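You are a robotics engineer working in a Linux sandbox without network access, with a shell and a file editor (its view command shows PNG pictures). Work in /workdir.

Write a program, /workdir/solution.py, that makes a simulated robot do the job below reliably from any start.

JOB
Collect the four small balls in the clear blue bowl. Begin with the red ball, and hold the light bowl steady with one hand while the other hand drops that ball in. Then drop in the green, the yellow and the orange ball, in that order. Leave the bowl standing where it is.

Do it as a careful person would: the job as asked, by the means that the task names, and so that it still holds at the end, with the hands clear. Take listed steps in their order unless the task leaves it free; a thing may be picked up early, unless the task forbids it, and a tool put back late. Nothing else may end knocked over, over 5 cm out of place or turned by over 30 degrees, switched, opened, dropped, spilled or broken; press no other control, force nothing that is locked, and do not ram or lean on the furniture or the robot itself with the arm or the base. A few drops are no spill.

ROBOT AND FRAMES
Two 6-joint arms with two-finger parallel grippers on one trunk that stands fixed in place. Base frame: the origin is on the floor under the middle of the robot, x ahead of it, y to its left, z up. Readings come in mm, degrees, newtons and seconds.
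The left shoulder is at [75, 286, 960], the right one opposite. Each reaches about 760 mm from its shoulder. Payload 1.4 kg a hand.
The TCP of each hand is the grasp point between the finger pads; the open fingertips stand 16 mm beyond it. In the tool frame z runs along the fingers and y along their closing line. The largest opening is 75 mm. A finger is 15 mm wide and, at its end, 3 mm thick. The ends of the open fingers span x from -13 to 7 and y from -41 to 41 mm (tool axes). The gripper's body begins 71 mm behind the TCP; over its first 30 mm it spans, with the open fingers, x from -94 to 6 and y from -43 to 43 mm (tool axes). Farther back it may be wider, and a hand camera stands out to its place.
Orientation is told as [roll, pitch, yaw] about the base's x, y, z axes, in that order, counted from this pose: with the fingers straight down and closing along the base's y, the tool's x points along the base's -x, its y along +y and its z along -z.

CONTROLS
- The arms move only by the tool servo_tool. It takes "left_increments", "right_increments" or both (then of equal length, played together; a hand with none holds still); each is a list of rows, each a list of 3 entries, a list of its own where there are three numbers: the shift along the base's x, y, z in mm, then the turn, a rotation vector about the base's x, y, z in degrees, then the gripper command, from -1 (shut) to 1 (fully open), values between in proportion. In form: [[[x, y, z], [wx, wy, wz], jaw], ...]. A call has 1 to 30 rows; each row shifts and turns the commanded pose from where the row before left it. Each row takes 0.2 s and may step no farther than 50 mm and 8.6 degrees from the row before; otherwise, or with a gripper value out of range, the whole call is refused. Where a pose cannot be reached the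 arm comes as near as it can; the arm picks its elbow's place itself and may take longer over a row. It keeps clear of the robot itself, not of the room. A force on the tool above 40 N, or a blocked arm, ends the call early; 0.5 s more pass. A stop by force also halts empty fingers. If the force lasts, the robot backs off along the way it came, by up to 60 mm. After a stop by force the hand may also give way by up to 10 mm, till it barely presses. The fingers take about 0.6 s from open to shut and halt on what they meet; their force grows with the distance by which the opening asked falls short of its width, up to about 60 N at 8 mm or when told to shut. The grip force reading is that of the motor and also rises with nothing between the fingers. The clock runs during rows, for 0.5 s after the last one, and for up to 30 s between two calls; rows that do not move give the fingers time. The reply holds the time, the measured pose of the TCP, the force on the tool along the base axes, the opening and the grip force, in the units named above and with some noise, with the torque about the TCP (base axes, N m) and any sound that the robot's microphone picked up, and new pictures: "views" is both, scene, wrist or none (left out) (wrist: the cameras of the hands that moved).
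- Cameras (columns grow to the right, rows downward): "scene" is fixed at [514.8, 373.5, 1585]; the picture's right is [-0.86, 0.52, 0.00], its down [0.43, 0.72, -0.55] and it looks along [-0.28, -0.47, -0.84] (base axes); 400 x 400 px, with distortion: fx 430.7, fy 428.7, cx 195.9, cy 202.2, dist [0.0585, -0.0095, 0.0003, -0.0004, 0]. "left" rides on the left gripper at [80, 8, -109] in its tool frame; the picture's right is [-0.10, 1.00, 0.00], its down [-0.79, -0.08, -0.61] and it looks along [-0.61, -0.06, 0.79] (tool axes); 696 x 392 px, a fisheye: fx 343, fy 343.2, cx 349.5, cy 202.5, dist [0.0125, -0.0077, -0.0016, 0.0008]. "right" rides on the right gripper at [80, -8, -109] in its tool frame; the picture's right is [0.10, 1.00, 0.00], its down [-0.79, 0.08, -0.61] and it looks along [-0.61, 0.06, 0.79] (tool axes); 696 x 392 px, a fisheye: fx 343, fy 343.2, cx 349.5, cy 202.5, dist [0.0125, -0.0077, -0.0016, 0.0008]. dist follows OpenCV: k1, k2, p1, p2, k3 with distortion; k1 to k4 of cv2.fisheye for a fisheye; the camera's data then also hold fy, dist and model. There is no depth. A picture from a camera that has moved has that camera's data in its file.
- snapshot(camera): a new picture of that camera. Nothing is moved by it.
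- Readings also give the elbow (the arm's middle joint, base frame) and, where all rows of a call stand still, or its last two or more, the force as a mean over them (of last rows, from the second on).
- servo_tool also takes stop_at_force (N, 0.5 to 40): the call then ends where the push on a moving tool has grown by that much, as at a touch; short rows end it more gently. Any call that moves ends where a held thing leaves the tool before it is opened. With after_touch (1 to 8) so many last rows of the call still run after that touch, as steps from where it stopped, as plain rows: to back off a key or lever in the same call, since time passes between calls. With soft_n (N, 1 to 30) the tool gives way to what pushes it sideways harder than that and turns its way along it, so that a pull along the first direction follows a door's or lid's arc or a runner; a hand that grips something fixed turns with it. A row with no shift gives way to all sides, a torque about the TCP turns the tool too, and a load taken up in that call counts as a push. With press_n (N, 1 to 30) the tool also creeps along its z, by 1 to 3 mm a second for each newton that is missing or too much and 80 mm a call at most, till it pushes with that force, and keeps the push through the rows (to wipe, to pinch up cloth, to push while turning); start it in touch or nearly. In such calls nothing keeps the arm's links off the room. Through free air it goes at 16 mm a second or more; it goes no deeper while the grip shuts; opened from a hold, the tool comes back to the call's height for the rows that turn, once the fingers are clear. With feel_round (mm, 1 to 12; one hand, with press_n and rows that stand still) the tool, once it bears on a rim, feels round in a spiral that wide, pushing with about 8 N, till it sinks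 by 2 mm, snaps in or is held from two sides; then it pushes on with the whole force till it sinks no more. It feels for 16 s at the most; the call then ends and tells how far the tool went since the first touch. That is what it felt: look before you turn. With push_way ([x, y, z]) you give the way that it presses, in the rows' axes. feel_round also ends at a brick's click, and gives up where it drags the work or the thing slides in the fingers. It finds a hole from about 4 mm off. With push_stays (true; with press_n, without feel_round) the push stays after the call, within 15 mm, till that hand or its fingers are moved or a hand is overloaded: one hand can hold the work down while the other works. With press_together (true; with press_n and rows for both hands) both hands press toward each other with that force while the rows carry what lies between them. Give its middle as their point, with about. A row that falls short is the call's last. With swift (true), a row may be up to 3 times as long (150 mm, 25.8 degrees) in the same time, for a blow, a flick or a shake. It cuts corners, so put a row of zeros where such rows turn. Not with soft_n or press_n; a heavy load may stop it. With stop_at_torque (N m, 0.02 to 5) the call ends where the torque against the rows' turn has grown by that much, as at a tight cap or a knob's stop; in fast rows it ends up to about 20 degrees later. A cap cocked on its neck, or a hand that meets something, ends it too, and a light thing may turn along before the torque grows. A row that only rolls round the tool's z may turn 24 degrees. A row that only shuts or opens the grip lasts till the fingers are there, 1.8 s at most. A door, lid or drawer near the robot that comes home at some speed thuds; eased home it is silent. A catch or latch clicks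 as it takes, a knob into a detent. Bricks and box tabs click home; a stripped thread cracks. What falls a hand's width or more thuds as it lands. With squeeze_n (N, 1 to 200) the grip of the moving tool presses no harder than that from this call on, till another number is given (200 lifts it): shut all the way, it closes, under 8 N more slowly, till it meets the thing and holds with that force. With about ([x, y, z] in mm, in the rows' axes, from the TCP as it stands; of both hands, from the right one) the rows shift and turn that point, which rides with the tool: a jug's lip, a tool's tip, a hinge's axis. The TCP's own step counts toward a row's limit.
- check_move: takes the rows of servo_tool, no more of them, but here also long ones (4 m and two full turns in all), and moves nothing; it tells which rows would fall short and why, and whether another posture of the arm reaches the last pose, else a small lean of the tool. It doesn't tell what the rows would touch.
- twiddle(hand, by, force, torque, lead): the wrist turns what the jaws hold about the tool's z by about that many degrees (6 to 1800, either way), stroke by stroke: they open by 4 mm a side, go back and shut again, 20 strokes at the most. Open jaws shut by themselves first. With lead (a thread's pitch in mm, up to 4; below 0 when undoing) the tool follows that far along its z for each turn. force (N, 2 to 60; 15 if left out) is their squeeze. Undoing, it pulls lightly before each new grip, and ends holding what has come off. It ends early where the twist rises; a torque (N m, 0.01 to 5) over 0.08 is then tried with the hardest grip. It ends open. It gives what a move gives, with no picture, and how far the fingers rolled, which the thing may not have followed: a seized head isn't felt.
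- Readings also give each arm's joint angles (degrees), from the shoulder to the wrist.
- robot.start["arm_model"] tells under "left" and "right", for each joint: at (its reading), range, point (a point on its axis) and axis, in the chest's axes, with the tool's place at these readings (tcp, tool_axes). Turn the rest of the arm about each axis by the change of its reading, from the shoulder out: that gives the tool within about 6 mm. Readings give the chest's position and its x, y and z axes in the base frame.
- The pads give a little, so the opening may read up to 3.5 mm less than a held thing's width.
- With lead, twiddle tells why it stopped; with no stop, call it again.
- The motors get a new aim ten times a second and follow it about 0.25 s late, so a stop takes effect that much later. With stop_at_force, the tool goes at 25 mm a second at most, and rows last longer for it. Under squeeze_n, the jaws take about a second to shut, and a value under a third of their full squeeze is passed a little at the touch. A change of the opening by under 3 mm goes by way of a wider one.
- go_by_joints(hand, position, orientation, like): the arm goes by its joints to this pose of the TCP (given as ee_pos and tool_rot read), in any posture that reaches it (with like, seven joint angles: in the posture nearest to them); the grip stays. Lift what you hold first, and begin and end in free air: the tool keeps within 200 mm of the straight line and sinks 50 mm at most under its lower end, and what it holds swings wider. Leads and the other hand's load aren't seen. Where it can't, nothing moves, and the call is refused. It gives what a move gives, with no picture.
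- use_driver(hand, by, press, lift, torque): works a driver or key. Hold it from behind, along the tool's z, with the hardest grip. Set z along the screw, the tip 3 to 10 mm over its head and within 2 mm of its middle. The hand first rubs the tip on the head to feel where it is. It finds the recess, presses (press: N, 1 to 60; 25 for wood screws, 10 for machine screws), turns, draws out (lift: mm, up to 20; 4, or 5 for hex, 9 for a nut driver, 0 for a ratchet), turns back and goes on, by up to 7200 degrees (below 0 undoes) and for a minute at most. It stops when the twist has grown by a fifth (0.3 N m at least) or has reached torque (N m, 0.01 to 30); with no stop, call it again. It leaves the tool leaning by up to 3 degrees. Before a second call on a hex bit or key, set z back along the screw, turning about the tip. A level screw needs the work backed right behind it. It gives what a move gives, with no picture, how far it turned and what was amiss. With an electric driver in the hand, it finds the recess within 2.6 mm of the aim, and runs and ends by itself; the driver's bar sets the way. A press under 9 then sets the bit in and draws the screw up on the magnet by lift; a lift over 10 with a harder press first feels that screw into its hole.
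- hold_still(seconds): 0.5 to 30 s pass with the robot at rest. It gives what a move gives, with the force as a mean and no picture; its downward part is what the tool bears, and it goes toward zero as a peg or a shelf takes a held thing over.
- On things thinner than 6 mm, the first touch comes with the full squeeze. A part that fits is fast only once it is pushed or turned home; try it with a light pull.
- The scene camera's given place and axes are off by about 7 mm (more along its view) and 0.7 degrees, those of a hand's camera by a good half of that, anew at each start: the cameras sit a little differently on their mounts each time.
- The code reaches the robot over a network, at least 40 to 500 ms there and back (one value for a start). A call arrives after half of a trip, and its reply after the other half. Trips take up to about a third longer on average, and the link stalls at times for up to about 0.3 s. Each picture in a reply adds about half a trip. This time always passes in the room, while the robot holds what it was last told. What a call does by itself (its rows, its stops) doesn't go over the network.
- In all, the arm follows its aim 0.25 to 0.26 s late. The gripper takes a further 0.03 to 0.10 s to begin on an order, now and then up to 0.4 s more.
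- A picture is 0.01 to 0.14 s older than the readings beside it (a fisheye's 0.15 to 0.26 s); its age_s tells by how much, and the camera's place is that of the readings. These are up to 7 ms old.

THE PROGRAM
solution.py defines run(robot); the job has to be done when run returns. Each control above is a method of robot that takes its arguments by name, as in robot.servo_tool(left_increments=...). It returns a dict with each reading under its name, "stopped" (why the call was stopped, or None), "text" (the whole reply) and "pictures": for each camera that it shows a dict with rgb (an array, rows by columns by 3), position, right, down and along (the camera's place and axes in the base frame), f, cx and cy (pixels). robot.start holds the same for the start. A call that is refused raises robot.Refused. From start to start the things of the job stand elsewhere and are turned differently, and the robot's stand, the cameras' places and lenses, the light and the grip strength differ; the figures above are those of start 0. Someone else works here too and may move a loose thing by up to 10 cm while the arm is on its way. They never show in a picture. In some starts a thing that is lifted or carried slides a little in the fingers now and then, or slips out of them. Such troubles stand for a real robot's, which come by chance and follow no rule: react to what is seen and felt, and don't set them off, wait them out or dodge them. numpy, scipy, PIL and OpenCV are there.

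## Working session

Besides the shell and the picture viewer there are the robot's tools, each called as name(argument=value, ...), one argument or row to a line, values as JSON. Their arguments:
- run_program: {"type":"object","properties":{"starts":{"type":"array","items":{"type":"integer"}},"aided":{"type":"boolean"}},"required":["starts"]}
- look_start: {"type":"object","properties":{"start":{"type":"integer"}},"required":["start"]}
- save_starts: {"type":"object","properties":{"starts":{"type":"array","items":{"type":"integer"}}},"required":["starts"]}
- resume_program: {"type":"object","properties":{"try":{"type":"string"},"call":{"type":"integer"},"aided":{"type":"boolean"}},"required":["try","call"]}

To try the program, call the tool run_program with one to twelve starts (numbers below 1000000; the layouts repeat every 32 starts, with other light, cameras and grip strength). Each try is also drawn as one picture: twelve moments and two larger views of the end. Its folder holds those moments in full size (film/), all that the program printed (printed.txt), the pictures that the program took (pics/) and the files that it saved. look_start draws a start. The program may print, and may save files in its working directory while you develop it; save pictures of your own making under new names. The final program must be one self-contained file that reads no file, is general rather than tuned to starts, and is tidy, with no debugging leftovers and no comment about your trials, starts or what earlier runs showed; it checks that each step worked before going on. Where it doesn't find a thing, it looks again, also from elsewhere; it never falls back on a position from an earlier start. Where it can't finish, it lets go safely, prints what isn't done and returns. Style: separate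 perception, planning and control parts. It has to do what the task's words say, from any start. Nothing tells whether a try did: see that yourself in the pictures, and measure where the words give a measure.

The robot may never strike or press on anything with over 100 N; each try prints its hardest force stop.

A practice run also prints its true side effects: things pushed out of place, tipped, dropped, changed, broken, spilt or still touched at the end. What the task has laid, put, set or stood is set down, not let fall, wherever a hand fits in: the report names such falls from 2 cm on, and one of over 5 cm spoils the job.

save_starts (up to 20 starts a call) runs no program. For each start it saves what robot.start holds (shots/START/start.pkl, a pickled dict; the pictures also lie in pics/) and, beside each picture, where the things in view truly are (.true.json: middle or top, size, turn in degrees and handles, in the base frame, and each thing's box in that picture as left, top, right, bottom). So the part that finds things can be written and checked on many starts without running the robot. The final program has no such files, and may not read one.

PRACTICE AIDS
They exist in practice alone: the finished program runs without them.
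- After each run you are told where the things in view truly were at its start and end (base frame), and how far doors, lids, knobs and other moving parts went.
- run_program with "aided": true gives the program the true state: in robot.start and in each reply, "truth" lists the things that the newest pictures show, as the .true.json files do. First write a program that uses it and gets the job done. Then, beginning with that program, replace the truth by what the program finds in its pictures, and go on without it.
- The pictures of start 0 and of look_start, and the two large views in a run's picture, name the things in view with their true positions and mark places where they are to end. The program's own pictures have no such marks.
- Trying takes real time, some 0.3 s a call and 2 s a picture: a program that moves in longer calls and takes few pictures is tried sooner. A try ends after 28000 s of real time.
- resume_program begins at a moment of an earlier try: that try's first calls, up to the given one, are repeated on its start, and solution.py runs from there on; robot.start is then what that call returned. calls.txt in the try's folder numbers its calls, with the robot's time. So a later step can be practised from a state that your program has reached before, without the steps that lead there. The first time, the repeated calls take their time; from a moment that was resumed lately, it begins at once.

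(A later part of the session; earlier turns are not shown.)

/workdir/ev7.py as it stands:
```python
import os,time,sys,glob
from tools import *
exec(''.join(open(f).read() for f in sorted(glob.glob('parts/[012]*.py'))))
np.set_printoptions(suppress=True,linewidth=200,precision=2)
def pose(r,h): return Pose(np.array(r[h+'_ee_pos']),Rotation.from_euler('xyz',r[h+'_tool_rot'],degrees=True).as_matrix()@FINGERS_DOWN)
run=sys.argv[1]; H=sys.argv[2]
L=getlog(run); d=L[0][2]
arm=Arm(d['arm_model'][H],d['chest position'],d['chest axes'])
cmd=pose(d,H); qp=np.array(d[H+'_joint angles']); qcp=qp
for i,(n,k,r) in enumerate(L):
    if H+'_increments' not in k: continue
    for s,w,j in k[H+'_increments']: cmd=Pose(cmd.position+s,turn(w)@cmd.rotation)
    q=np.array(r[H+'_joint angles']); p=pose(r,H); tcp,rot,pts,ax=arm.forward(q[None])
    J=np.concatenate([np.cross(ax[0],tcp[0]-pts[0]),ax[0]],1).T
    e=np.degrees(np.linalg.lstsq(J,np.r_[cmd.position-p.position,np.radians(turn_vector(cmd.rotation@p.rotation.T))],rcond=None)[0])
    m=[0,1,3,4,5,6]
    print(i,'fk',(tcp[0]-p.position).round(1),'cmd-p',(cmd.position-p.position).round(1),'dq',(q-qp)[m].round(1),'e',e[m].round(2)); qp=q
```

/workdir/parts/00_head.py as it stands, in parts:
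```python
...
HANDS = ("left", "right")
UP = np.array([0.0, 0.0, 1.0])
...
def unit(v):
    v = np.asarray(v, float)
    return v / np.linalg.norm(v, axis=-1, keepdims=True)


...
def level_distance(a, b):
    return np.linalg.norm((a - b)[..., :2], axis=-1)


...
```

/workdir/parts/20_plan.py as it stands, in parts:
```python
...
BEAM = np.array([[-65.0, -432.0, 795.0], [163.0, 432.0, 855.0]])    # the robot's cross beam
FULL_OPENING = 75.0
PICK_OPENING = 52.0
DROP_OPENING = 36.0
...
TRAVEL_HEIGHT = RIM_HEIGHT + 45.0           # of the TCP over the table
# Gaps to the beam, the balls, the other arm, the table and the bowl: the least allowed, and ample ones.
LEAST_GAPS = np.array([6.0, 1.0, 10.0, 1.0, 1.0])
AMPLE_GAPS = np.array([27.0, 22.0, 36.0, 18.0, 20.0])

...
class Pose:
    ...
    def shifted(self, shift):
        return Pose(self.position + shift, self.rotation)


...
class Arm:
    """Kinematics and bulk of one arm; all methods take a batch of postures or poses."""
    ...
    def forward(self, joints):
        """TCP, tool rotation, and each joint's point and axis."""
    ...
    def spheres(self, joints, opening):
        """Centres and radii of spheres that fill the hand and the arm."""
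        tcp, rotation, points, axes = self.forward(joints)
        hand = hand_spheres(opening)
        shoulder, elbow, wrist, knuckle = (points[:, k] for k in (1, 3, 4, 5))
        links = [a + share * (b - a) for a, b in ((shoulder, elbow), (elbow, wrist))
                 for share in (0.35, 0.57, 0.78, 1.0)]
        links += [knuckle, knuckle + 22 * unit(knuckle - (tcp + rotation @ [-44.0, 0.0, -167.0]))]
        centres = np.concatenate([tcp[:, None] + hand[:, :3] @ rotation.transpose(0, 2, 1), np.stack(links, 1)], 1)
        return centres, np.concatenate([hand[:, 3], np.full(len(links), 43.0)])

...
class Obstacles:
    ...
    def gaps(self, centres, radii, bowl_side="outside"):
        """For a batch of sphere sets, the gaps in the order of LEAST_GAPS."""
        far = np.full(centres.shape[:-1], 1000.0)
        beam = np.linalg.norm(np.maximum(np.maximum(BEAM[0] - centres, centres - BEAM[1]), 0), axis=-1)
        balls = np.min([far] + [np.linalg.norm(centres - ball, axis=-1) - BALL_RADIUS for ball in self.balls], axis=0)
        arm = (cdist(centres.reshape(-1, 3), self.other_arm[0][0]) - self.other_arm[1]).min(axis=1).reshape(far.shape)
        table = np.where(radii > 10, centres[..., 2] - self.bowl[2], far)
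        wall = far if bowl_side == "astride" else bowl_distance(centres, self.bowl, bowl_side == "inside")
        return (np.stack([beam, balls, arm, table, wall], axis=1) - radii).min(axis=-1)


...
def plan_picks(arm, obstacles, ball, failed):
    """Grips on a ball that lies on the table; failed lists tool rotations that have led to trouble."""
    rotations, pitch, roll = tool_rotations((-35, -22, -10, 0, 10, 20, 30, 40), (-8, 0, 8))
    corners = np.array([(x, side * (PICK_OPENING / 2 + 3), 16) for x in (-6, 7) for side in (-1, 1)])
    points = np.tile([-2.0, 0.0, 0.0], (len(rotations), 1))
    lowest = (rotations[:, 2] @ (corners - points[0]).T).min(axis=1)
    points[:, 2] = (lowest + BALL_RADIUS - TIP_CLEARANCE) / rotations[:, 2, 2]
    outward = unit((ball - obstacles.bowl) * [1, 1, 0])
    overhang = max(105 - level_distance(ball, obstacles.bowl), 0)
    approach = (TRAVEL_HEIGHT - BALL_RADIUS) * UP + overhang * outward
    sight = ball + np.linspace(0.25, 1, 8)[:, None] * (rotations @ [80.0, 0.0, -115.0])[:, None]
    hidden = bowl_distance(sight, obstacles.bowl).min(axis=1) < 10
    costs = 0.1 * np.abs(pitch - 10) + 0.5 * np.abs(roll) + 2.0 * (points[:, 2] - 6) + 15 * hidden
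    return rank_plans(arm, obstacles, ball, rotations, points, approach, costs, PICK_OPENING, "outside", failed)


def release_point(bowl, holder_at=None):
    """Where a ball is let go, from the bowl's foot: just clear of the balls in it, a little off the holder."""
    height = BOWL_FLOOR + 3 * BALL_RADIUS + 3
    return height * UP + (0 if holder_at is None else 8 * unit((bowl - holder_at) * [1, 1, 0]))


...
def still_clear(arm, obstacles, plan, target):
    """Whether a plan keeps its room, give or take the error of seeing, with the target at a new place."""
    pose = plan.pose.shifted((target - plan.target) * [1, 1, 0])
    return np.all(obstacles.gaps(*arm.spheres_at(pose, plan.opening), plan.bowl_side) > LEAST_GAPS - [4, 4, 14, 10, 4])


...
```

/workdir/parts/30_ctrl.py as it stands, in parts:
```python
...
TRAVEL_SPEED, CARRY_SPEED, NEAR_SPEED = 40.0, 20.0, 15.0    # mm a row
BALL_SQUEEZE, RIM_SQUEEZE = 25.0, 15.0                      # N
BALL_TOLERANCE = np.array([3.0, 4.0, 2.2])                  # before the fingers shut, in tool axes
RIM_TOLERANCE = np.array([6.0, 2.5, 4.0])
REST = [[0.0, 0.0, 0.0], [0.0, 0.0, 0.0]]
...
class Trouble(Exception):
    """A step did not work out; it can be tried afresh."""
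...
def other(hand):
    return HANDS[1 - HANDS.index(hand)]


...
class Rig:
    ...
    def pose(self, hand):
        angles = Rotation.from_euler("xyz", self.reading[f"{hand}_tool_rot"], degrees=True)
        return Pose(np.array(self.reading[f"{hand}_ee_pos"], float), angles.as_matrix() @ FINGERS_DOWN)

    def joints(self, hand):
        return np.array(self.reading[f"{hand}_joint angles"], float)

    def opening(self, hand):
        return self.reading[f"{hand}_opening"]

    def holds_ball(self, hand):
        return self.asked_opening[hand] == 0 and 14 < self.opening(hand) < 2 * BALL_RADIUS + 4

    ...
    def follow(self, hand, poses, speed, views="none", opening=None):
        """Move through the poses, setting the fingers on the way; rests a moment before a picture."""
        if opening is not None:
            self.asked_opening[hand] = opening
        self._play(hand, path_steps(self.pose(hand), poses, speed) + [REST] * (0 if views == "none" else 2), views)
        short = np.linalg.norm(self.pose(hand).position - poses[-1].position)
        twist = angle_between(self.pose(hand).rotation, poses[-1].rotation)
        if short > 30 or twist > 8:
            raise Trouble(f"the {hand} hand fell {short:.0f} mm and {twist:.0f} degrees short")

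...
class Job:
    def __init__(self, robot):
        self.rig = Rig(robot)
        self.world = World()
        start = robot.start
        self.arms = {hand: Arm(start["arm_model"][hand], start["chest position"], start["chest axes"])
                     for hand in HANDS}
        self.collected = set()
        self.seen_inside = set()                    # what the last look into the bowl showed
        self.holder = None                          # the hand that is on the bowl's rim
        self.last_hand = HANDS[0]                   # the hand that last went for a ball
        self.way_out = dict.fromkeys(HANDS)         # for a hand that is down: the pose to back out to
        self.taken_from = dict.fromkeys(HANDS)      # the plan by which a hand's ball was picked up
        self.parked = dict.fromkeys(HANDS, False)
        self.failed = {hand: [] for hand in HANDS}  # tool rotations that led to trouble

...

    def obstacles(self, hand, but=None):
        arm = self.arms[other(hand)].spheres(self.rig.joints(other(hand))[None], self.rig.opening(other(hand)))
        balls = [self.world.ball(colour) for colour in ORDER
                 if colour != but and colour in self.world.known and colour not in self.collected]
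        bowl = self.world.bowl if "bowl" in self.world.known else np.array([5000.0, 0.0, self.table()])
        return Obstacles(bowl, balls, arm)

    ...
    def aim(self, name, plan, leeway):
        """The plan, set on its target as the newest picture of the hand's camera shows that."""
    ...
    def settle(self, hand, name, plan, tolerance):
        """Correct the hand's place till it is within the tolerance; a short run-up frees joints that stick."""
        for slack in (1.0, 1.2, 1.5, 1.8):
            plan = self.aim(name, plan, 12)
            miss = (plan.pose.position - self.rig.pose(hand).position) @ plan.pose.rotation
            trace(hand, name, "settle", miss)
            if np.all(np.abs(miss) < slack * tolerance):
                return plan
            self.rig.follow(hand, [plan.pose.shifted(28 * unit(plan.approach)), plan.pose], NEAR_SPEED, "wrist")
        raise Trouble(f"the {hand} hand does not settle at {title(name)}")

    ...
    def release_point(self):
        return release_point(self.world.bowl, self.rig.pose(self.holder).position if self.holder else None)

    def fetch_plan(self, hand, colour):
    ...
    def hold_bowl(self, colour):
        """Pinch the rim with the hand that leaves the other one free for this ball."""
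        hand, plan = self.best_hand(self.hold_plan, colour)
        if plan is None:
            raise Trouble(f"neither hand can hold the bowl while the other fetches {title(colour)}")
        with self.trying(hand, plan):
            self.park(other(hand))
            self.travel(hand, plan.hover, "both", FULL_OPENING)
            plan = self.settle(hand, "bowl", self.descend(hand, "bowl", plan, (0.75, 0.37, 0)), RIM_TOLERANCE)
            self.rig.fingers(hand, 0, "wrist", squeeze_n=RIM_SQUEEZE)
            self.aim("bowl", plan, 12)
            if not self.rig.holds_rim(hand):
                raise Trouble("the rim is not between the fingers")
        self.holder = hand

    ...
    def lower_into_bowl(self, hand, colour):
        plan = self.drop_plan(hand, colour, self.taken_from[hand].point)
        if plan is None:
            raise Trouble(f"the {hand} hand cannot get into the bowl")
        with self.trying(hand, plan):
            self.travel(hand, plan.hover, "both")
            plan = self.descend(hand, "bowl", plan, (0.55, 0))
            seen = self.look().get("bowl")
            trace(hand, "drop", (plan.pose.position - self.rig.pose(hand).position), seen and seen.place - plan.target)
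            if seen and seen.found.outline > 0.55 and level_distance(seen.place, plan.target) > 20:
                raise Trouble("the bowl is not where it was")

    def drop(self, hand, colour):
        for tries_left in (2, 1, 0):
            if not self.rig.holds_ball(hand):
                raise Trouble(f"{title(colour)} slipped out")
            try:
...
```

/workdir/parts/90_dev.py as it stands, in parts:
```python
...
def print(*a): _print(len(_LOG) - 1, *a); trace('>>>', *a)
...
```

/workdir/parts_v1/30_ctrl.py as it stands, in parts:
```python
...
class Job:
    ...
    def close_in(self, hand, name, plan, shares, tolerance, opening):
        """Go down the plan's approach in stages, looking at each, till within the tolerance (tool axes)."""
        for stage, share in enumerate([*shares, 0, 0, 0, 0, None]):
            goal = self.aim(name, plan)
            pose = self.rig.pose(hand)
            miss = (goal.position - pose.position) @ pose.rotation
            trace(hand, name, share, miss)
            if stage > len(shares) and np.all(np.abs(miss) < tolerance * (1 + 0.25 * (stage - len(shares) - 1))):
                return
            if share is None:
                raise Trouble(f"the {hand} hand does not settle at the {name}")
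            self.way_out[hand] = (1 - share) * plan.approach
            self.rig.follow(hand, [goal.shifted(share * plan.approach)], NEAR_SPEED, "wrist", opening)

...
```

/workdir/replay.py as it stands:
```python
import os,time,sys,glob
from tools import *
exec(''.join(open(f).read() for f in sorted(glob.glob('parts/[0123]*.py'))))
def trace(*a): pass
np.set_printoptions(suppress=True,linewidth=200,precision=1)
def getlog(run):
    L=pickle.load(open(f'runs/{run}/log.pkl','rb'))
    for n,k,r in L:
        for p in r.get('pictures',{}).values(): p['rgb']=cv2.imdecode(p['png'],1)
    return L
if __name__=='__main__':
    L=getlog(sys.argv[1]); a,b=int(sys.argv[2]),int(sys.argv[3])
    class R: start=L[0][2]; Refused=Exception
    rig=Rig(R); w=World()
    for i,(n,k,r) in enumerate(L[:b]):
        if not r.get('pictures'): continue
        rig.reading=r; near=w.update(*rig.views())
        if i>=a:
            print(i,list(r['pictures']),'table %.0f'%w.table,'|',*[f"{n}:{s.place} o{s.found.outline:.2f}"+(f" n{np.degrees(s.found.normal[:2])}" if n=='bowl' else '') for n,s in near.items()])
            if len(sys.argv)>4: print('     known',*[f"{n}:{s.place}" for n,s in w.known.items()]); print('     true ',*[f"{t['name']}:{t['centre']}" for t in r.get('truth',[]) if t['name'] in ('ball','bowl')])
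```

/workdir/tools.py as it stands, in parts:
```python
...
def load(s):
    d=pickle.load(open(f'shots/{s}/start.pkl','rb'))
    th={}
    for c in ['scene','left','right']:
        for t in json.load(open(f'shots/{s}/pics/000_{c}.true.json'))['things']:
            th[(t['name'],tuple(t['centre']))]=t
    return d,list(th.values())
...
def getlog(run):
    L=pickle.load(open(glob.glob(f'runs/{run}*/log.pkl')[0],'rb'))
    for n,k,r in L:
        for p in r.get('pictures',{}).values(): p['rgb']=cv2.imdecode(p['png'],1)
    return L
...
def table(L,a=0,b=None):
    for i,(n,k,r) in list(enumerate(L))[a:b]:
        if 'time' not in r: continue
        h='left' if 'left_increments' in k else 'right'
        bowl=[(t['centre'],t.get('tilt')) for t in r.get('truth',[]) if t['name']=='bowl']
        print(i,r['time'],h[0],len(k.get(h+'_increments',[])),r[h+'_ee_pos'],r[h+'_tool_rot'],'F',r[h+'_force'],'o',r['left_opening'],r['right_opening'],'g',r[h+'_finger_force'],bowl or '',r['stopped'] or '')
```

```bash
cd /workdir && head -42 runs/006_start7/trace.txt | cut -c1-170; python3 -c "
from tools import *
L=getlog('006_start7')
for i in (2,3,5,6,7,8,33,34,35,36): print(i,L[i][2]['left_ee_pos'],L[i][2]['left_tool_rot'],L[i][2]['left_joint angles'],L[i][2]['left_opening'])
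"; head -36 runs/006_start6/trace.txt; grep -c settle runs/006_*/trace.txt; grep -h drop runs/006_*/trace.txt
```

```text
    2 {'left': 88, 'right': 152}
    3 >>> ! {'left hand out of reach, approached as far as the arm can': "row 7 (row 7: the arm would meet the robot's body; short by 13.0 mm and 2.0 degrees)"}
    3 left bowl 0.75 [-13.   -3.5  93. ]
    5 >>> ! {'left hand out of reach, approached as far as the arm can': "row 1 (row 1: the arm would meet the robot's body; short by 5.0 mm and 1.0 degrees)"}
    5 >>> Trying again: the left hand fell 32 mm and 6 degrees short.
    6 >>> ! {'left hand out of reach, approached as far as the arm can': "row 1 (row 1: the arm would meet the robot's body; short by 6.0 mm and 3.0 degrees)"}
    8 {'left': 97}
    9 left bowl 0.75 [ 2.3 11.9 87.9]
    11 left bowl 0.37 [ 6.2  5.7 64.3]
    12 left bowl 0 [ 1.9  1.5 31.4]
    13 left bowl settle [0.3 0.6 0.1]
    14 {'right': 101}
    15 right red 0.45 [ -0.7   7.7 114.2]
    17 right red 0.13 [ 9.3  1.6 49.3]
    18 right red 0 [ 6.8 -0.8 17.6]
    19 right red settle [-0.2 -0.8 -0.6]
    22 right bowl 0.55 [ 1.6  6.2 58.4]
    23 right bowl 0 [-8.1 -9.1 51.1]
    24 right drop [-0.2 -4.3 -5. ] None
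    30 {'left': 27}
    31 left green 0.45 [  7.2 -19.5 118.6]
    33 left green 0.13 [-1.2  2.  50. ]
    34 >>> ! {'left hand out of reach, approached as far as the arm can': "row 1 (row 1: the arm would meet the robot's body; short by 5.0 mm and 0.0 degrees)"}
    34 >>> Trying again: the left hand fell 36 mm and 0 degrees short.
    37 {'left': 26}
    38 left green 0.45 [-36.5  -1.2 107.3]
    40 left green 0.13 [-20.7   0.8  46.5]
    41 left green 0 [-7.8  2.4 12.7]
    42 left green settle [-3.   2.1 -1.9]
    45 left bowl 0.55 [-2.   8.3 91. ]
    46 left bowl 0 [-6.8  5.8 39.3]
    47 left drop [-0.5  0.8 -0.2] [2.5 0.1 0.4]
    49 {'left': 36, 'right': 57}
    50 left yellow 0.45 [  2.6   7.1 115.2]
    52 left yellow 0.13 [ 0.1  6.6 52.7]
    53 left yellow 0 [-3.8  1.4 12.2]
    54 left yellow settle [1.  0.2 1.4]
    57 left bowl 0.55 [-5.6  6.8 84.8]
    58 left bowl 0 [-9.   2.5 41.8]
    59 left drop [-0.1  0.3 -1.1] [2.1 0.2 0.5]
    61 {'left': 26}
    62 left orange 0.45 [ 12.2  -3.  109.5]
2 [274.5, 479.1, 960.8] [0.2, -15.1, 39.5] [-39.8, -2.7, 0.0, 110.8, 56.7, 90.1, -0.2] 75.0
3 [201.9, 285.2, 902.4] [-15.0, 8.2, 14.3] [-12.5, -9.7, 0.0, 134.8, 62.6, 74.7, 1.9] 75.0
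5 [201.9, 285.0, 902.6] [-15.2, 8.2, 14.3] [-12.6, -9.8, 0.0, 134.8, 62.6, 74.5, 1.8] 30.2
6 [201.7, 284.3, 902.7] [-15.2, 8.2, 14.2] [-12.4, -9.8, 0.0, 134.8, 62.6, 74.5, 1.8] 30.2
7 [201.7, 284.3, 902.7] [-15.2, 8.2, 14.2] [-12.4, -9.8, 0.0, 134.8, 62.6, 74.5, 1.8] 30.2
8 [201.7, 284.3, 902.7] [-15.2, 8.2, 14.2] [-12.4, -9.8, 0.0, 134.8, 62.6, 74.5, 1.8] 30.2
33 [88.8, 485.4, 808.6] [0.3, 0.0, 14.8] [-69.9, 1.3, 0.0, 146.3, 32.1, 90.1, -55.1] 54.1
34 [88.4, 484.4, 808.3] [0.2, 0.0, 14.9] [-70.0, 1.3, 0.0, 146.4, 32.1, 90.1, -55.1] 52.8
35 [89.0, 485.1, 862.2] [-0.4, 0.4, 14.8] [-69.8, -6.6, 0.0, 138.8, 48.3, 90.1, -55.0] 52.8
36 [88.7, 485.3, 862.3] [-0.4, 0.4, 14.9] [-69.9, -6.6, 0.0, 138.8, 48.3, 90.1, -55.0] 52.8
    2 {'left': 86}
    3 left bowl 0.75 [-10.4  -9.4  73.4]
    5 left bowl 0.37 [ 8.4 -1.  64.1]
    6 left bowl 0 [ 5.5  3.9 32.4]
    7 left bowl settle [0.  0.4 2.7]
    8 {'right': 91}
    9 right red 0.45 [ 19.7   6.8 102.3]
    11 right red 0.13 [18.6  1.1 49.7]
    12 right red 0 [14.1  0.9 14.7]
    13 right red settle [ 1.3 -0.3 -3.1]
    14 right red settle [-4.2 -1.  -1.5]
    15 right red settle [ 4.7 -0.4  1.1]
    16 right red settle [-6.5 -1.3 -0.9]
    17 >>> Trying again: the right hand does not settle at the red ball.
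    20 {'right': 97}
    21 right red 0.45 [46.5  3.3 73.1]
    23 right red 0.13 [31.7 -2.1 40. ]
    24 right red 0 [10.5 -4.7 14.4]
    25 right red settle [ 6.6 -4.6  7. ]
    26 right red settle [ 1.3 -1.5  2.3]
    29 right bowl 0.55 [ 44.  -16.2  54. ]
    30 right bowl 0 [ 20.9 -22.5  32.5]
    30 >>> Aiming again: there is less room at the bowl than it seemed.
    32 right bowl 0.55 [ 11.2 -38.7  74.2]
    33 right bowl 0 [ 12.6 -23.1  36.2]
    34 right drop [-0.7  0.4 -0. ] [-2.7 -1.5  0. ]
    40 {'left': 40, 'right': 74}
    41 left green 0.45 [ 19.2   3.5 122.3]
    43 left green 0.13 [-2.   0.9 52.7]
    44 left green 0 [ 0.5 -1.4 13.9]
    45 left green settle [ 1.4 -1.5  0.9]
    48 left bowl 0.55 [ 34.7 -19.4  89.1]
    49 left bowl 0 [ 4.  -1.5 31.7]
    50 left drop [-2.7  1.5 -9.8] [-0.   0.2 -0.6]
    52 {'right': 66}
    54 right yellow 0.45 [ 48.3  -3.7 102.8]
runs/006_start13/trace.txt:6
runs/006_start14/trace.txt:7
runs/006_start15/trace.txt:10
runs/006_start16/trace.txt:7
runs/006_start17/trace.txt:5
runs/006_start18/trace.txt:7
runs/006_start6/trace.txt:12
runs/006_start7/trace.txt:6
    19 right drop [-0.9 -0.4 -1.9] [-0.4 -0.5 -0.5]
    35 left drop [ 0.3  2.4 -0.1] [-0.8  1.3 -0.4]
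    48 right drop [-0.1 -1.3 -1. ] [-0.5 -0.6 -0.3]
    61 left drop [-0.8  1.3  0.3] [-1.1  1.3 -0.6]
    18 right drop [-0.8 -2.2  0.2] [ 1.4 -1.2  0.1]
    34 left drop [-1.4  2.  -3.6] [ 0.8 -0.5 -0.2]
    49 right drop [ 1.5 -2.3  1.1] [ 1.3 -0.5 -0.4]
    62 left drop [-0.6  2.5 -0.8] [ 1.6 -0.3 -0.4]
    18 right drop [-2.2 -2.5 -4. ] [ 2.4 -1.7  0.1]
    36 left drop [-0.   2.  -3.6] [ 1.6 -0.   0.3]
    51 right drop [-3.  -0.4 -3.4] [ 1.9  1.  -0.1]
    65 left drop [-3.4 -0.5  0.1] [ 1.5 -0.8 -0.2]
    20 right drop [-1.6 -2.1 -6.1] [-0.8  1.2 -0.3]
    36 left drop [-0.3  2.6 -1.3] [2.  0.6 0.1]
    49 right drop [-0.7 -0.9 -3.2] [-1.2  1.6  0.1]
    62 left drop [-2.   1.2 -5.3] [ 3.3  2.2 -0.3]
    18 right drop [0.4 0.5 1.8] [-1.5 -0.3 -0.4]
    34 left drop [-0.   2.   0.3] [-0.6  1.6 -0.5]
    47 right drop [-1.  -2.1 -0.2] [-1.8  0.  -0.1]
    60 left drop [-0.6  1.3  0.3] [-1.6  0.8 -0.5]
    19 right drop [ 0.3 -0.8 -0.6] [0.8 0.1 0.3]
    36 left drop [-0.6  0.6 -0.6] [ 2.9  0.2 -0.3]
    49 right drop [-1.1 -2.4 -1.4] [ 0.9 -0.2 -0.2]
    62 left drop [-1.1 -0.2  0.5] [ 2.6 -0.2 -0.3]
    34 right drop [-0.7  0.4 -0. ] [-2.7 -1.5  0. ]
    50 left drop [-2.7  1.5 -9.8] [-0.   0.2 -0.6]
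    64 right drop [-0.2  0.5  1.5] [-4.2 -3.6  0.3]
    77 left drop [ 1.3 -1.4  0.9] [-1.1 -0.1 -0.1]
    24 right drop [-0.2 -4.3 -5. ] None
    47 left drop [-0.5  0.8 -0.2] [2.5 0.1 0.4]
    59 left drop [-0.1  0.3 -1.1] [2.1 0.2 0.5]
    72 left drop [ 0.1  0.9 -0.3] [2.3 0.2 0.3]
```

View /workdir/runs/006_start7/film.png

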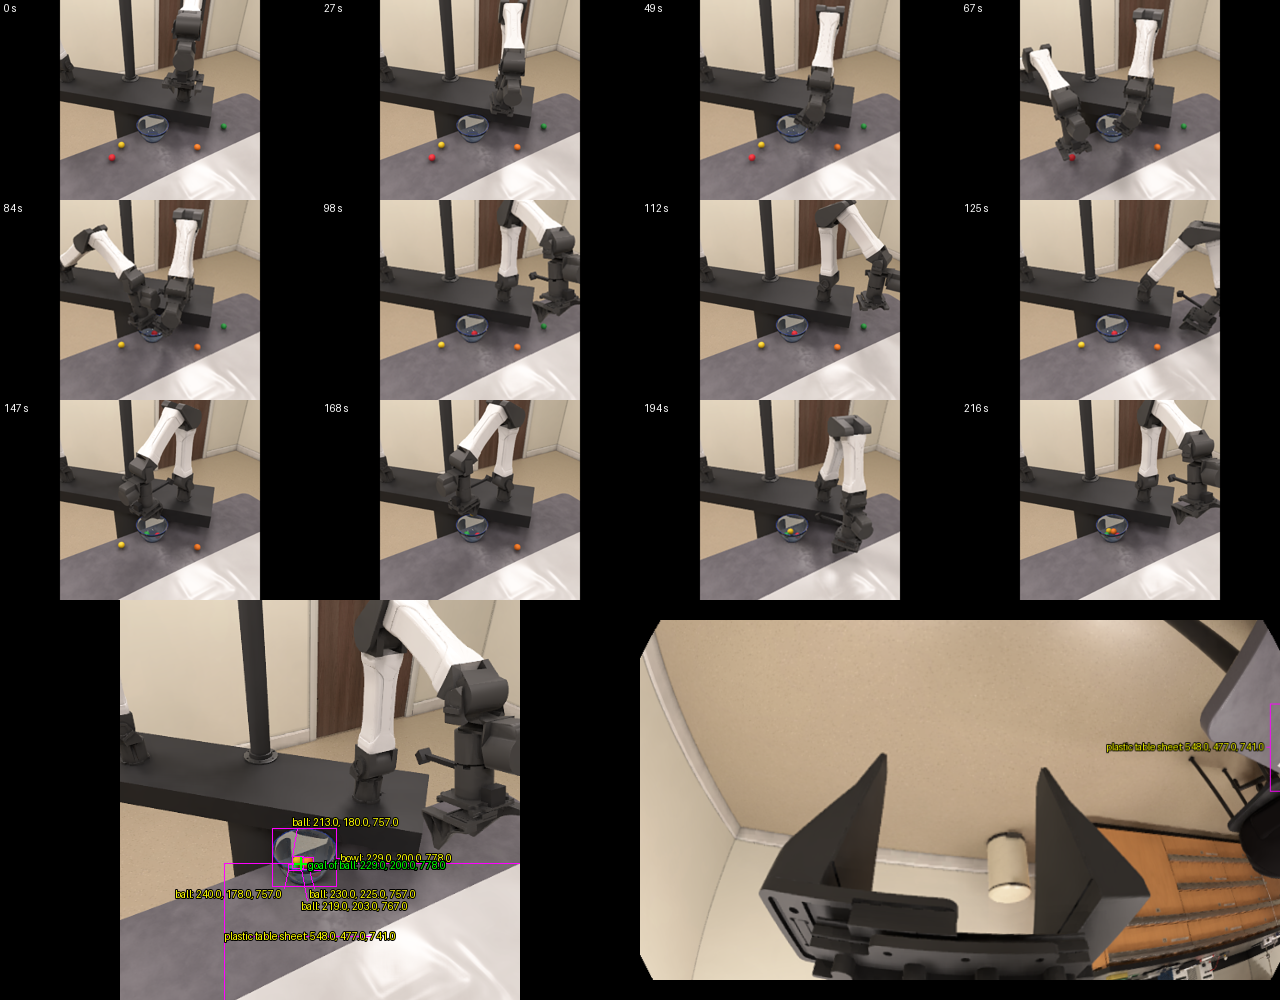

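```bash
cd /workdir && cat > ev11.py <<'EOF'
from replay import *
for run in sorted(glob.glob('runs/006*')):
    L=pickle.load(open(f'{run}/log.pkl','rb')); d=L[0][2]
    out=[]
    for h in HANDS:
        arm=Arm(d['arm_model'][h],d['chest position'],d['chest axes'])
        if run.endswith('t7') and h=='left': print(arm.points)
        for i,(n,k,r) in enumerate(L):
            if h+'_increments' not in k: continue
            q=np.array(r[h+'_joint angles'])[None]; c,rad=arm.spheres(q,r[h+'_opening']); c=c[0][:62]; rad=rad[:62]
            _,_,P,_=arm.forward(q); P=P[0]
            beam=np.linalg.norm(np.maximum(np.maximum(BEAM[0]-c,c-BEAM[1]),0),axis=-1)-rad
            ped=np.array([arm.foot*[1,1,0]+z*UP for z in (860,880,900,920,940,960)]); pg=(cdist(c,ped).min(1)-rad)
            up=np.array([P[1]+s*(P[3]-P[1]) for s in np.linspace(0,1,8)]); ug=(cdist(c,up).min(1)-rad)
            out.append((i,h,round(beam.min()),int(beam.argmin()),round(pg.min()),int(pg.argmin()),round(ug.min()),int(ug.argmin()),any('out of reach' in x for x in r)))
    print(run,[o for o in out if o[2]<22 or o[4]<75 or o[6]<75 or o[-1]])
EOF
python3 ev11.py
```

```text
runs/006_start13 []
runs/006_start14 []
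runs/006_start15 []
runs/006_start16 []
runs/006_start17 []
runs/006_start18 []
runs/006_start6 []
[[  60.   300.1  919.3]
 [  79.9  301.9  960.2]
 [  79.9  301.9  960.2]
 [  24.7  296.9 1218.3]
 [ 274.4  319.6 1246.2]
 [ 313.1  323.1 1171.8]
 [ 273.5  319.2 1136.9]]
runs/006_start7 [(3, 'left', 31, 3, 71, 59, 41, 59, True), (4, 'left', 39, 3, 71, 59, 41, 59, False), (5, 'left', 39, 3, 71, 59, 41, 59, True), (6, 'left', 39, 3, 71, 59, 41, 59, True), (7, 'left', 39, 3, 71, 59, 41, 59, False), (8, 'left', 39, 3, 71, 59, 41, 59, False), (9, 'left', 70, 2, 89, 59, 67, 59, False), (10, 'left', 71, 2, 89, 59, 68, 59, False), (11, 'left', 68, 2, 91, 59, 71, 59, False), (12, 'left', 63, 59, 86, 59, 68, 59, False), (33, 'left', 8, 38, 143, 46, 139, 59, False), (34, 'left', 8, 38, 143, 46, 139, 59, True), (35, 'left', 20, 6, 145, 46, 130, 54, False), (36, 'left', 20, 6, 145, 46, 130, 54, False), (37, 'left', 20, 6, 145, 46, 130, 54, False), (46, 'left', 34, 2, 93, 59, 73, 59, False), (49, 'left', 30, 2, 96, 59, 71, 59, False), (57, 'left', 40, 2, 95, 59, 71, 59, False), (58, 'left', 33, 2, 91, 59, 71, 59, False), (61, 'left', 31, 2, 96, 59, 72, 59, False), (70, 'left', 38, 2, 90, 59, 68, 59, False), (71, 'left', 35, 2, 94, 59, 74, 59, False), (74, 'left', 30, 2, 95, 59, 71, 59, False)]
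```

```bash
cd /workdir && python3 replay.py 006_start6 9 18 | cut -c1-150; python3 ev7.py 006_start6 right | sed -n 2,18p; python3 -c "
from tools import *
L=getlog('006_start6'); table(L,9,18)
" | cut -c1-120;  grep -h settle runs/006_start1[3-8]/trace.txt | awk '{printf "%s | ", $0} END {print ""}' | tr -s ' '
```

```text
9 ['scene', 'right'] table 741 | red:[ 602.9 -169.5  762.6] o1.00 yellow:[ 623.8 -275.   763.4] o1.00 orange:[510.8 124.4 757.9] o1.00
11 ['right'] table 741 | red:[ 598.8 -168.3  760. ] o1.00 yellow:[ 619.7 -273.8  760.9] o1.00
12 ['right'] table 741 | red:[ 594.7 -168.2  759. ] o1.00 yellow:[ 615.5 -273.6  759.7] o1.00
13 ['right'] table 741 | red:[ 592.4 -169.2  759.2] o1.00 yellow:[ 613.  -274.8  760. ] o1.00
14 ['right'] table 741 | red:[ 592.4 -170.5  759.2] o1.00 yellow:[ 613.  -276.1  760.1] o1.00
15 ['right'] table 741 | red:[ 592.1 -169.6  759.2] o1.00 yellow:[ 612.6 -275.2  759.8] o1.00
16 ['right'] table 741 | red:[ 592.6 -171.1  759.3] o1.00 yellow:[ 612.8 -276.8  760.3] o1.00
17 ['right'] table 741 | red:[ 592.5 -171.7  759.4] o1.00 yellow:[ 612.9 -277.2  759.8] o1.00
9 fk [0.1 0.1 0.2] cmd-p [-1.6  1.  -2.1] dq [ 52.7  57.7 -67.3   2.7  -0.6  -0.6] e [ 0.22  0.26 -0.1   0.33  0.23 -0.06]
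10 fk [ 0.1 -0.2  0.1] cmd-p [-1.8  1.5 -3.1] dq [-0.1  0.  -0.2  0.2  0.   0.1] e [ 0.28  0.22  0.22  0.06  0.21 -0.1 ]
11 fk [ 0.2 -0.3  0.3] cmd-p [ 1.5  1.2 -5. ] dq [ 1.   8.2 -3.8 -3.1  0.2 -0.1] e [ 0.19  1.65 -2.13  0.88  0.27 -0.18]
12 fk [-0.3  0.2  0.1] cmd-p [-2.6 -0.1 -8.7] dq [ 0.2  2.3  3.7 -6.4  0.   0.1] e [ 0.18  0.67  0.56 -0.53  0.41 -0.09]
13 fk [0.6 0.  0.5] cmd-p [-2.4 -0.1 -6.3] dq [ 0.1 -0.8  6.3 -5.2  0.2  0. ] e [ 0.16  0.56  0.26 -0.22  0.37  0.07]
14 fk [-0.1  0.4  0.1] cmd-p [ 1.1  1.2 -3.5] dq [ 0.  -0.8  1.6  0.2  0.1  0. ] e [ 0.14  0.24  0.42 -1.05  0.2   0.26]
15 fk [-0.1  0.   0.5] cmd-p [-2.3 -1.1 -6.2] dq [ 0.  -0.5 -0.1 -1.2  0.   0.3] e [-0.05  0.23  0.91 -0.74  0.02 -0.02]
16 fk [ 0.1 -0.4  0.2] cmd-p [ 3.1  0.5 -3.1] dq [-0.1 -0.1  1.3  0.7  0.1  0. ] e [-0.06  0.39  0.08 -1.16 -0.16 -0.21]
17 fk [-0.2  0.1  0.1] cmd-p [-2.4 -1.4 -7.4] dq [-0.1 -0.2 -0.9 -1.4 -0.4 -0.4] e [-0.08  0.68  0.27 -0.24 -0.05 -0.24]
18 fk [-0.1  0.3 -0.2] cmd-p [ 2.5 -0.2 -4.6] dq [  0.2  -3.9 -15.7  21.2   0.    0. ] e [-0.05  2.12 -3.11  1.48  0.13 -0.02]
19 fk [0.2 0.5 0.1] cmd-p [ 1.7 -0.3 -5.8] dq [ 0.   0.  -0.3  0.   0.   0. ] e [-0.03  2.33 -3.28  1.75  0.14 -0.01]
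20 fk [0.1 0.5 0. ] cmd-p [ 1.6 -0.3 -5.9] dq [0. 0. 0. 0. 0. 0.] e [-0.03  2.27 -3.15  1.67  0.14 -0.01]
21 fk [ 0.2 -0.3  0.3] cmd-p [0.9 1.9 6.1] dq [  2.   -4.9  14.1 -13.7  14.9  29.1] e [ 0.28 -1.01  0.77 -0.68  0.43  0.23]
22 fk [0.1 0.1 0.8] cmd-p [2.2 2.4 8.1] dq [ 0.1 -0.4  1.1 -0.7  0.2 -0.1] e [ 0.23 -0.62 -0.45  0.12  0.18  0.17]
23 fk [ 0.4 -0.1  0.3] cmd-p [-0.4  2.5  6.2] dq [  0.5   0.1   8.3 -10.3   0.4   0.2] e [ 0.35 -1.13  0.93 -0.5   0.42  0.42]
24 fk [ 0.3 -0.1  0.7] cmd-p [ 0.5 -0.3  2.8] dq [ 0.7  0.4  7.1 -7.6  0.7  0.7] e [-0.03 -0.43  0.26 -0.13  0.06  0.1 ]
25 fk [0.  0.2 0.5] cmd-p [-1.8 -2.  -5.9] dq [-0.2  0.2  2.  -2.6 -0.1  0. ] e [-0.2   0.45  0.39 -0.37 -0.22 -0.18]
9 33.7 r 15 [584.1, -181.6, 872.9] [0.3, -21.2, 14.1] F [-14.8, -3.0, -1.3] o 5.0 74.9 g 0.0 [([375.0, -33.0, 779.0], 1)
10 36.2 r 3 [584.3, -182.1, 873.9] [0.3, -21.2, 14.0] F [-7.9, -1.4, -0.9] o 5.0 52.1 g 0.1 [([375.0, -33.0, 779.0], 1)]
11 38.4 r 7 [594.9, -170.5, 820.5] [0.1, -19.9, 15.0] F [-6.7, -2.6, 0.7] o 5.0 52.1 g 0.0 [([375.0, -33.0, 779.0], 1)] 
12 40.9 r 6 [598.2, -168.2, 785.1] [0.1, -20.3, 15.1] F [-1.1, -0.8, 1.2] o 5.0 52.1 g 0.0 [([375.0, -33.0, 779.0], 1)] 
13 43.2 r 5 [589.9, -169.5, 764.1] [-0.1, -19.9, 15.2] F [7.0, 1.5, 1.3] o 5.0 52.1 g 0.0 [([375.0, -33.0, 779.0], 1)] 
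14 45.9 r 7 [584.2, -171.7, 763.8] [-0.2, -19.0, 15.2] F [6.7, 1.8, 1.9] o 5.0 52.0 g 0.0 [([375.0, -33.0, 779.0], 1)] 
15 48.5 r 7 [591.2, -169.4, 769.3] [-0.1, -20.8, 14.9] F [2.0, 0.3, 1.0] o 5.0 51.9 g 0.0 [([375.0, -33.0, 779.0], 1)] 
16 51.2 r 7 [582.0, -172.5, 763.6] [-0.1, -18.9, 14.8] F [5.9, 1.7, 1.9] o 5.0 51.9 g 0.0 [([375.0, -33.0, 779.0], 1)] 
17 53.8 r 7 [593.4, -170.4, 771.0] [0.1, -21.4, 15.0] F [1.5, 0.3, 0.1] o 5.0 52.0 g 0.0 [([375.0, -33.0, 779.0], 1)] 
 7 left bowl settle [2.8 3. 2.7] | 8 left bowl settle [ 0.4 -0.4 -0.9] | 14 right red settle [ 0.9 -1. 0. ] | 30 left green settle [ 0.7 2.4 -0.5] | 43 right yellow settle [ 1.5 -1.1 1.4] | 56 left orange settle [0.5 1.9 0.3] | 7 left bowl settle [-2. 0.4 -0.2] | 13 right red settle [-1.6 -0.1 -0.5] | 29 left green settle [-2.3 0.7 -0.3] | 42 right yellow settle [-3.3 2.3 -2.4] | 43 right yellow settle [ 6. -0.7 1.9] | 44 right yellow settle [0.2 1.2 1.4] | 57 left orange settle [-0.9 1.1 -0.3] | 7 left bowl settle [-0.3 1.2 2.1] | 13 right red settle [-1.1 -3.2 -0.6] | 29 left green settle [-3.1 0.2 0.3] | 30 left green settle [ 5.7 -1.1 2.5] | 31 left green settle [-1.5 -1.5 0.2] | 44 right yellow settle [-3.9 -1.5 0.8] | 45 right yellow settle [ 3.7 -1.3 -0.4] | 46 right yellow settle [1.6 0.3 1.6] | 59 left orange settle [-3.1 0.2 -2.2] | 60 left orange settle [2.4 0.4 1.1] | 7 left bowl settle [-2.8 1.5 1.7] | 13 right red settle [-3.6 5.6 1.2] | 14 right red settle [ 3.6 -0.7 -0.2] | 15 right red settle [ 2.5 -0.7 -0.2] | 31 left green settle [-1.9 1. -0.5] | 44 right yellow settle [-1.1 2.4 0.2] | 57 left orange settle [-1.8 1.8 -1.1] | 7 left bowl settle [-0.1 0.7 0.7] | 13 right red settle [1.1 1.5 0.1] | 29 left green settle [ 0.1 0.3 -0.6] | 42 right yellow settle [-0.3 1. -0.1] | 55 left orange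 settle [ 1.6 -0.1 0.1] | 7 left bowl settle [1.1 2.7 1.5] | 8 left bowl settle [0.6 0.1 0.1] | 14 right red settle [ 0. 1. -0.2] | 30 left green settle [-4. -0.2 0.1] | 31 left green settle [ 0.7 -1.4 -1. ] | 44 right yellow settle [-1. -0.3 -1. ] | 57 left orange settle [-1.5 3.7 -1. ] | 
```

```bash
cd /workdir && python3 - <<'EOF'
p='parts/20_plan.py'; s=open(p).read()
s=s.replace('''FULL_OPENING = 75.0
''','''POSTS = np.array([[60.0, 300.0, 1060.0], [60.0, -300.0, 1060.0]])   # tops of the arms' pedestals
POST_RADIUS = 55.0
FULL_OPENING = 75.0
''')
s=s.replace("# Gaps to the beam, the balls,","# Gaps to the robot's body, the balls,")
s=s.replace("LEAST_GAPS = np.array([6.0,","LEAST_GAPS = np.array([13.0,").replace("AMPLE_GAPS = np.array([27.0,","AMPLE_GAPS = np.array([35.0,")
s=s.replace("LINK_RADIUS_X","")
s=s.replace("np.full(len(links), 43.0)","np.full(len(links), LINK_RADIUS)").replace("POST_RADIUS = 55.0\n","POST_RADIUS = 55.0\nLINK_RADIUS = 43.0\n")
s=s.replace('''        beam = np.linalg.norm(np.maximum(np.maximum(BEAM[0] - centres, centres - BEAM[1]), 0), axis=-1)
''','''        body = np.linalg.norm(np.maximum(np.maximum(BEAM[0] - centres, centres - BEAM[1]), 0), axis=-1)
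        for post in POSTS:
            distance = np.hypot(level_distance(centres, post), np.maximum(centres[..., 2] - post[2], 0))
            near = (radii < LINK_RADIUS) & (centres[..., 2] > BEAM[1, 2])
            body = np.minimum(body, np.where(near, distance - POST_RADIUS, far))
''').replace("np.stack([beam, balls,","np.stack([body, balls,")
s=s.replace("points = np.tile([-2.0, 0.0, 0.0]","points = np.tile([-3.0, 0.0, 0.0]")
s=s.replace("LEAST_GAPS - [4, 4, 14, 10, 4]","LEAST_GAPS - [3, 4, 12, 10, 4]")
open(p,'w').write(s)

p='parts/30_ctrl.py'; s=open(p).read()
s=s.replace("np.array([3.0, 4.0, 2.2]) ","np.array([4.5, 5.0, 2.8]) ").replace("np.array([6.0, 2.5, 4.0])","np.array([6.0, 3.0, 4.0])")
s=s.replace("for slack in (1.0, 1.2, 1.5, 1.8):","for slack in (1.0, 1.1, 1.25, 1.4, 1.5):")
s=s.replace('''            miss = (plan.pose.position - self.rig.pose(hand).position) @ plan.pose.rotation
            trace(hand, name, "settle", miss)
            if np.all(np.abs(miss) < slack * tolerance):
                return plan
            self.rig.follow(hand, [plan.pose.shifted(28 * unit(plan.approach)), plan.pose], NEAR_SPEED, "wrist")
''','''            pose = self.rig.pose(hand)
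            miss = plan.pose.position - pose.position
            trace(hand, name, "settle", miss @ pose.rotation)
            if np.all(np.abs(miss @ pose.rotation) < slack * tolerance):
                return plan
            goal = pose.shifted(0.7 * miss)
            self.rig.follow(hand, [goal.shifted(28 * unit(plan.approach)), goal], NEAR_SPEED, "wrist")
''')
s=s.replace('''        arm = self.arms[other(hand)].spheres(self.rig.joints(other(hand))[None], self.rig.opening(other(hand)))
''','''        centres, radii = self.arms[other(hand)].spheres(self.rig.joints(other(hand))[None],
                                                        self.rig.opening(other(hand)))
        if other(hand) == self.holder:      # the arms' readings disagree; the holder is where the bowl is seen
            centres += self.bowl_shift()
''').replace("return Obstacles(bowl, balls, arm)","return Obstacles(bowl, balls, (centres, radii))")
s=s.replace('''    def obstacles(self''','''    def bowl_shift(self):
        return (self.world.bowl - self.held_at) * [1, 1, 0]

    def obstacles(self''')
s=s.replace('''        return release_point(self.world.bowl, self.rig.pose(self.holder).position if self.holder else None)
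''','''        holder_at = self.rig.pose(self.holder).position + self.bowl_shift() if self.holder else None
        return release_point(self.world.bowl, holder_at)
''')
s=s.replace('''            self.aim("bowl", plan, 12)
''','''            self.held_at = self.aim("bowl", plan, 12).target
''')
s=s.replace("        self.last_hand = HANDS[0] ","        self.held_at = None                         # the rim's middle as that hand saw it\n        self.last_hand = HANDS[0] ")
s=s.replace('''                raise Trouble("the bowl is not where it was")
''','''                raise Trouble("the bowl is not where it was")
            if self.rig.distance(hand, plan.pose) > 8:
                self.rig.follow(hand, [plan.pose], NEAR_SPEED)
            if self.rig.distance(hand, plan.pose) > 14:
                raise Trouble(f"the {hand} hand does not get down into the bowl")
''')
s=s.replace('''    def holds_ball(self''','''    def distance(self, hand, pose):
        return np.linalg.norm(self.pose(hand).position - pose.position)

    def holds_ball(self''')
s=s.replace("short = np.linalg.norm(self.pose(hand).position - poses[-1].position)","short = self.distance(hand, poses[-1])")
open(p,'w').write(s)
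EOF
./build.sh && python3 ev6.py 7 1 21 | grep -v 'holds: none'; python3 - <<'EOF'
from replay import *
L=pickle.load(open('runs/006_start7/log.pkl','rb')); d=L[0][2]
arm=Arm(d['arm_model']['left'],d['chest position'],d['chest axes'])
ob=Obstacles(np.array([5000,0,740.]),[],(np.zeros((1,1,3))+5000,np.ones(1)))
print([(i,round(ob.gaps(*arm.spheres(np.array(L[i][2]['left_joint angles'])[None],L[i][2]['left_opening']))[0,0])) for i in (3,9,12,33,41,42,46,58,71)])
EOF
```

```text
7 bowl [231. 202.] red [392.  85.]
   left holds: 103 at [-7. 63.] [-16.  10.  -3.] pick [  0. -10.  45.] [100.  28. 104.  64.  84.] drop [ 12.   5. -15.] [30. 89. 26. 87.  4.]
    gL:28 gR:- yL:38 yR:58 oL:27 oR:-  t 12 2
1 bowl [353. -81.] red [ 312. -243.]
   left holds: 67 at [11. 62.] [-16.  -5. -14.] pick [ 0.  0. 15.] [ 48.  14. 120.  64.  38.] drop [ 12. -20. -15.] [ 47. 119.  17.  86.   9.]
    gL:38 gR:65 yL:71 yR:27 oL:28 oR:76  t 4 2
21 bowl [337. -79.] red [ 403. -201.]
   left holds: 75 at [29. 55.] [-18. -29. -21.] pick [ 0.  0. 15.] [130.  89. 111.  64.  26.] drop [ 12.   5. -15.] [ 76. 126.  22.  85.   5.]
    gL:31 gR:53 yL:70 yR:26 oL:50 oR:69  t 4 2
[(3, -4), (9, 27), (12, 31), (33, 8), (41, 38), (42, 27), (46, 34), (58, 33), (71, 35)]
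```

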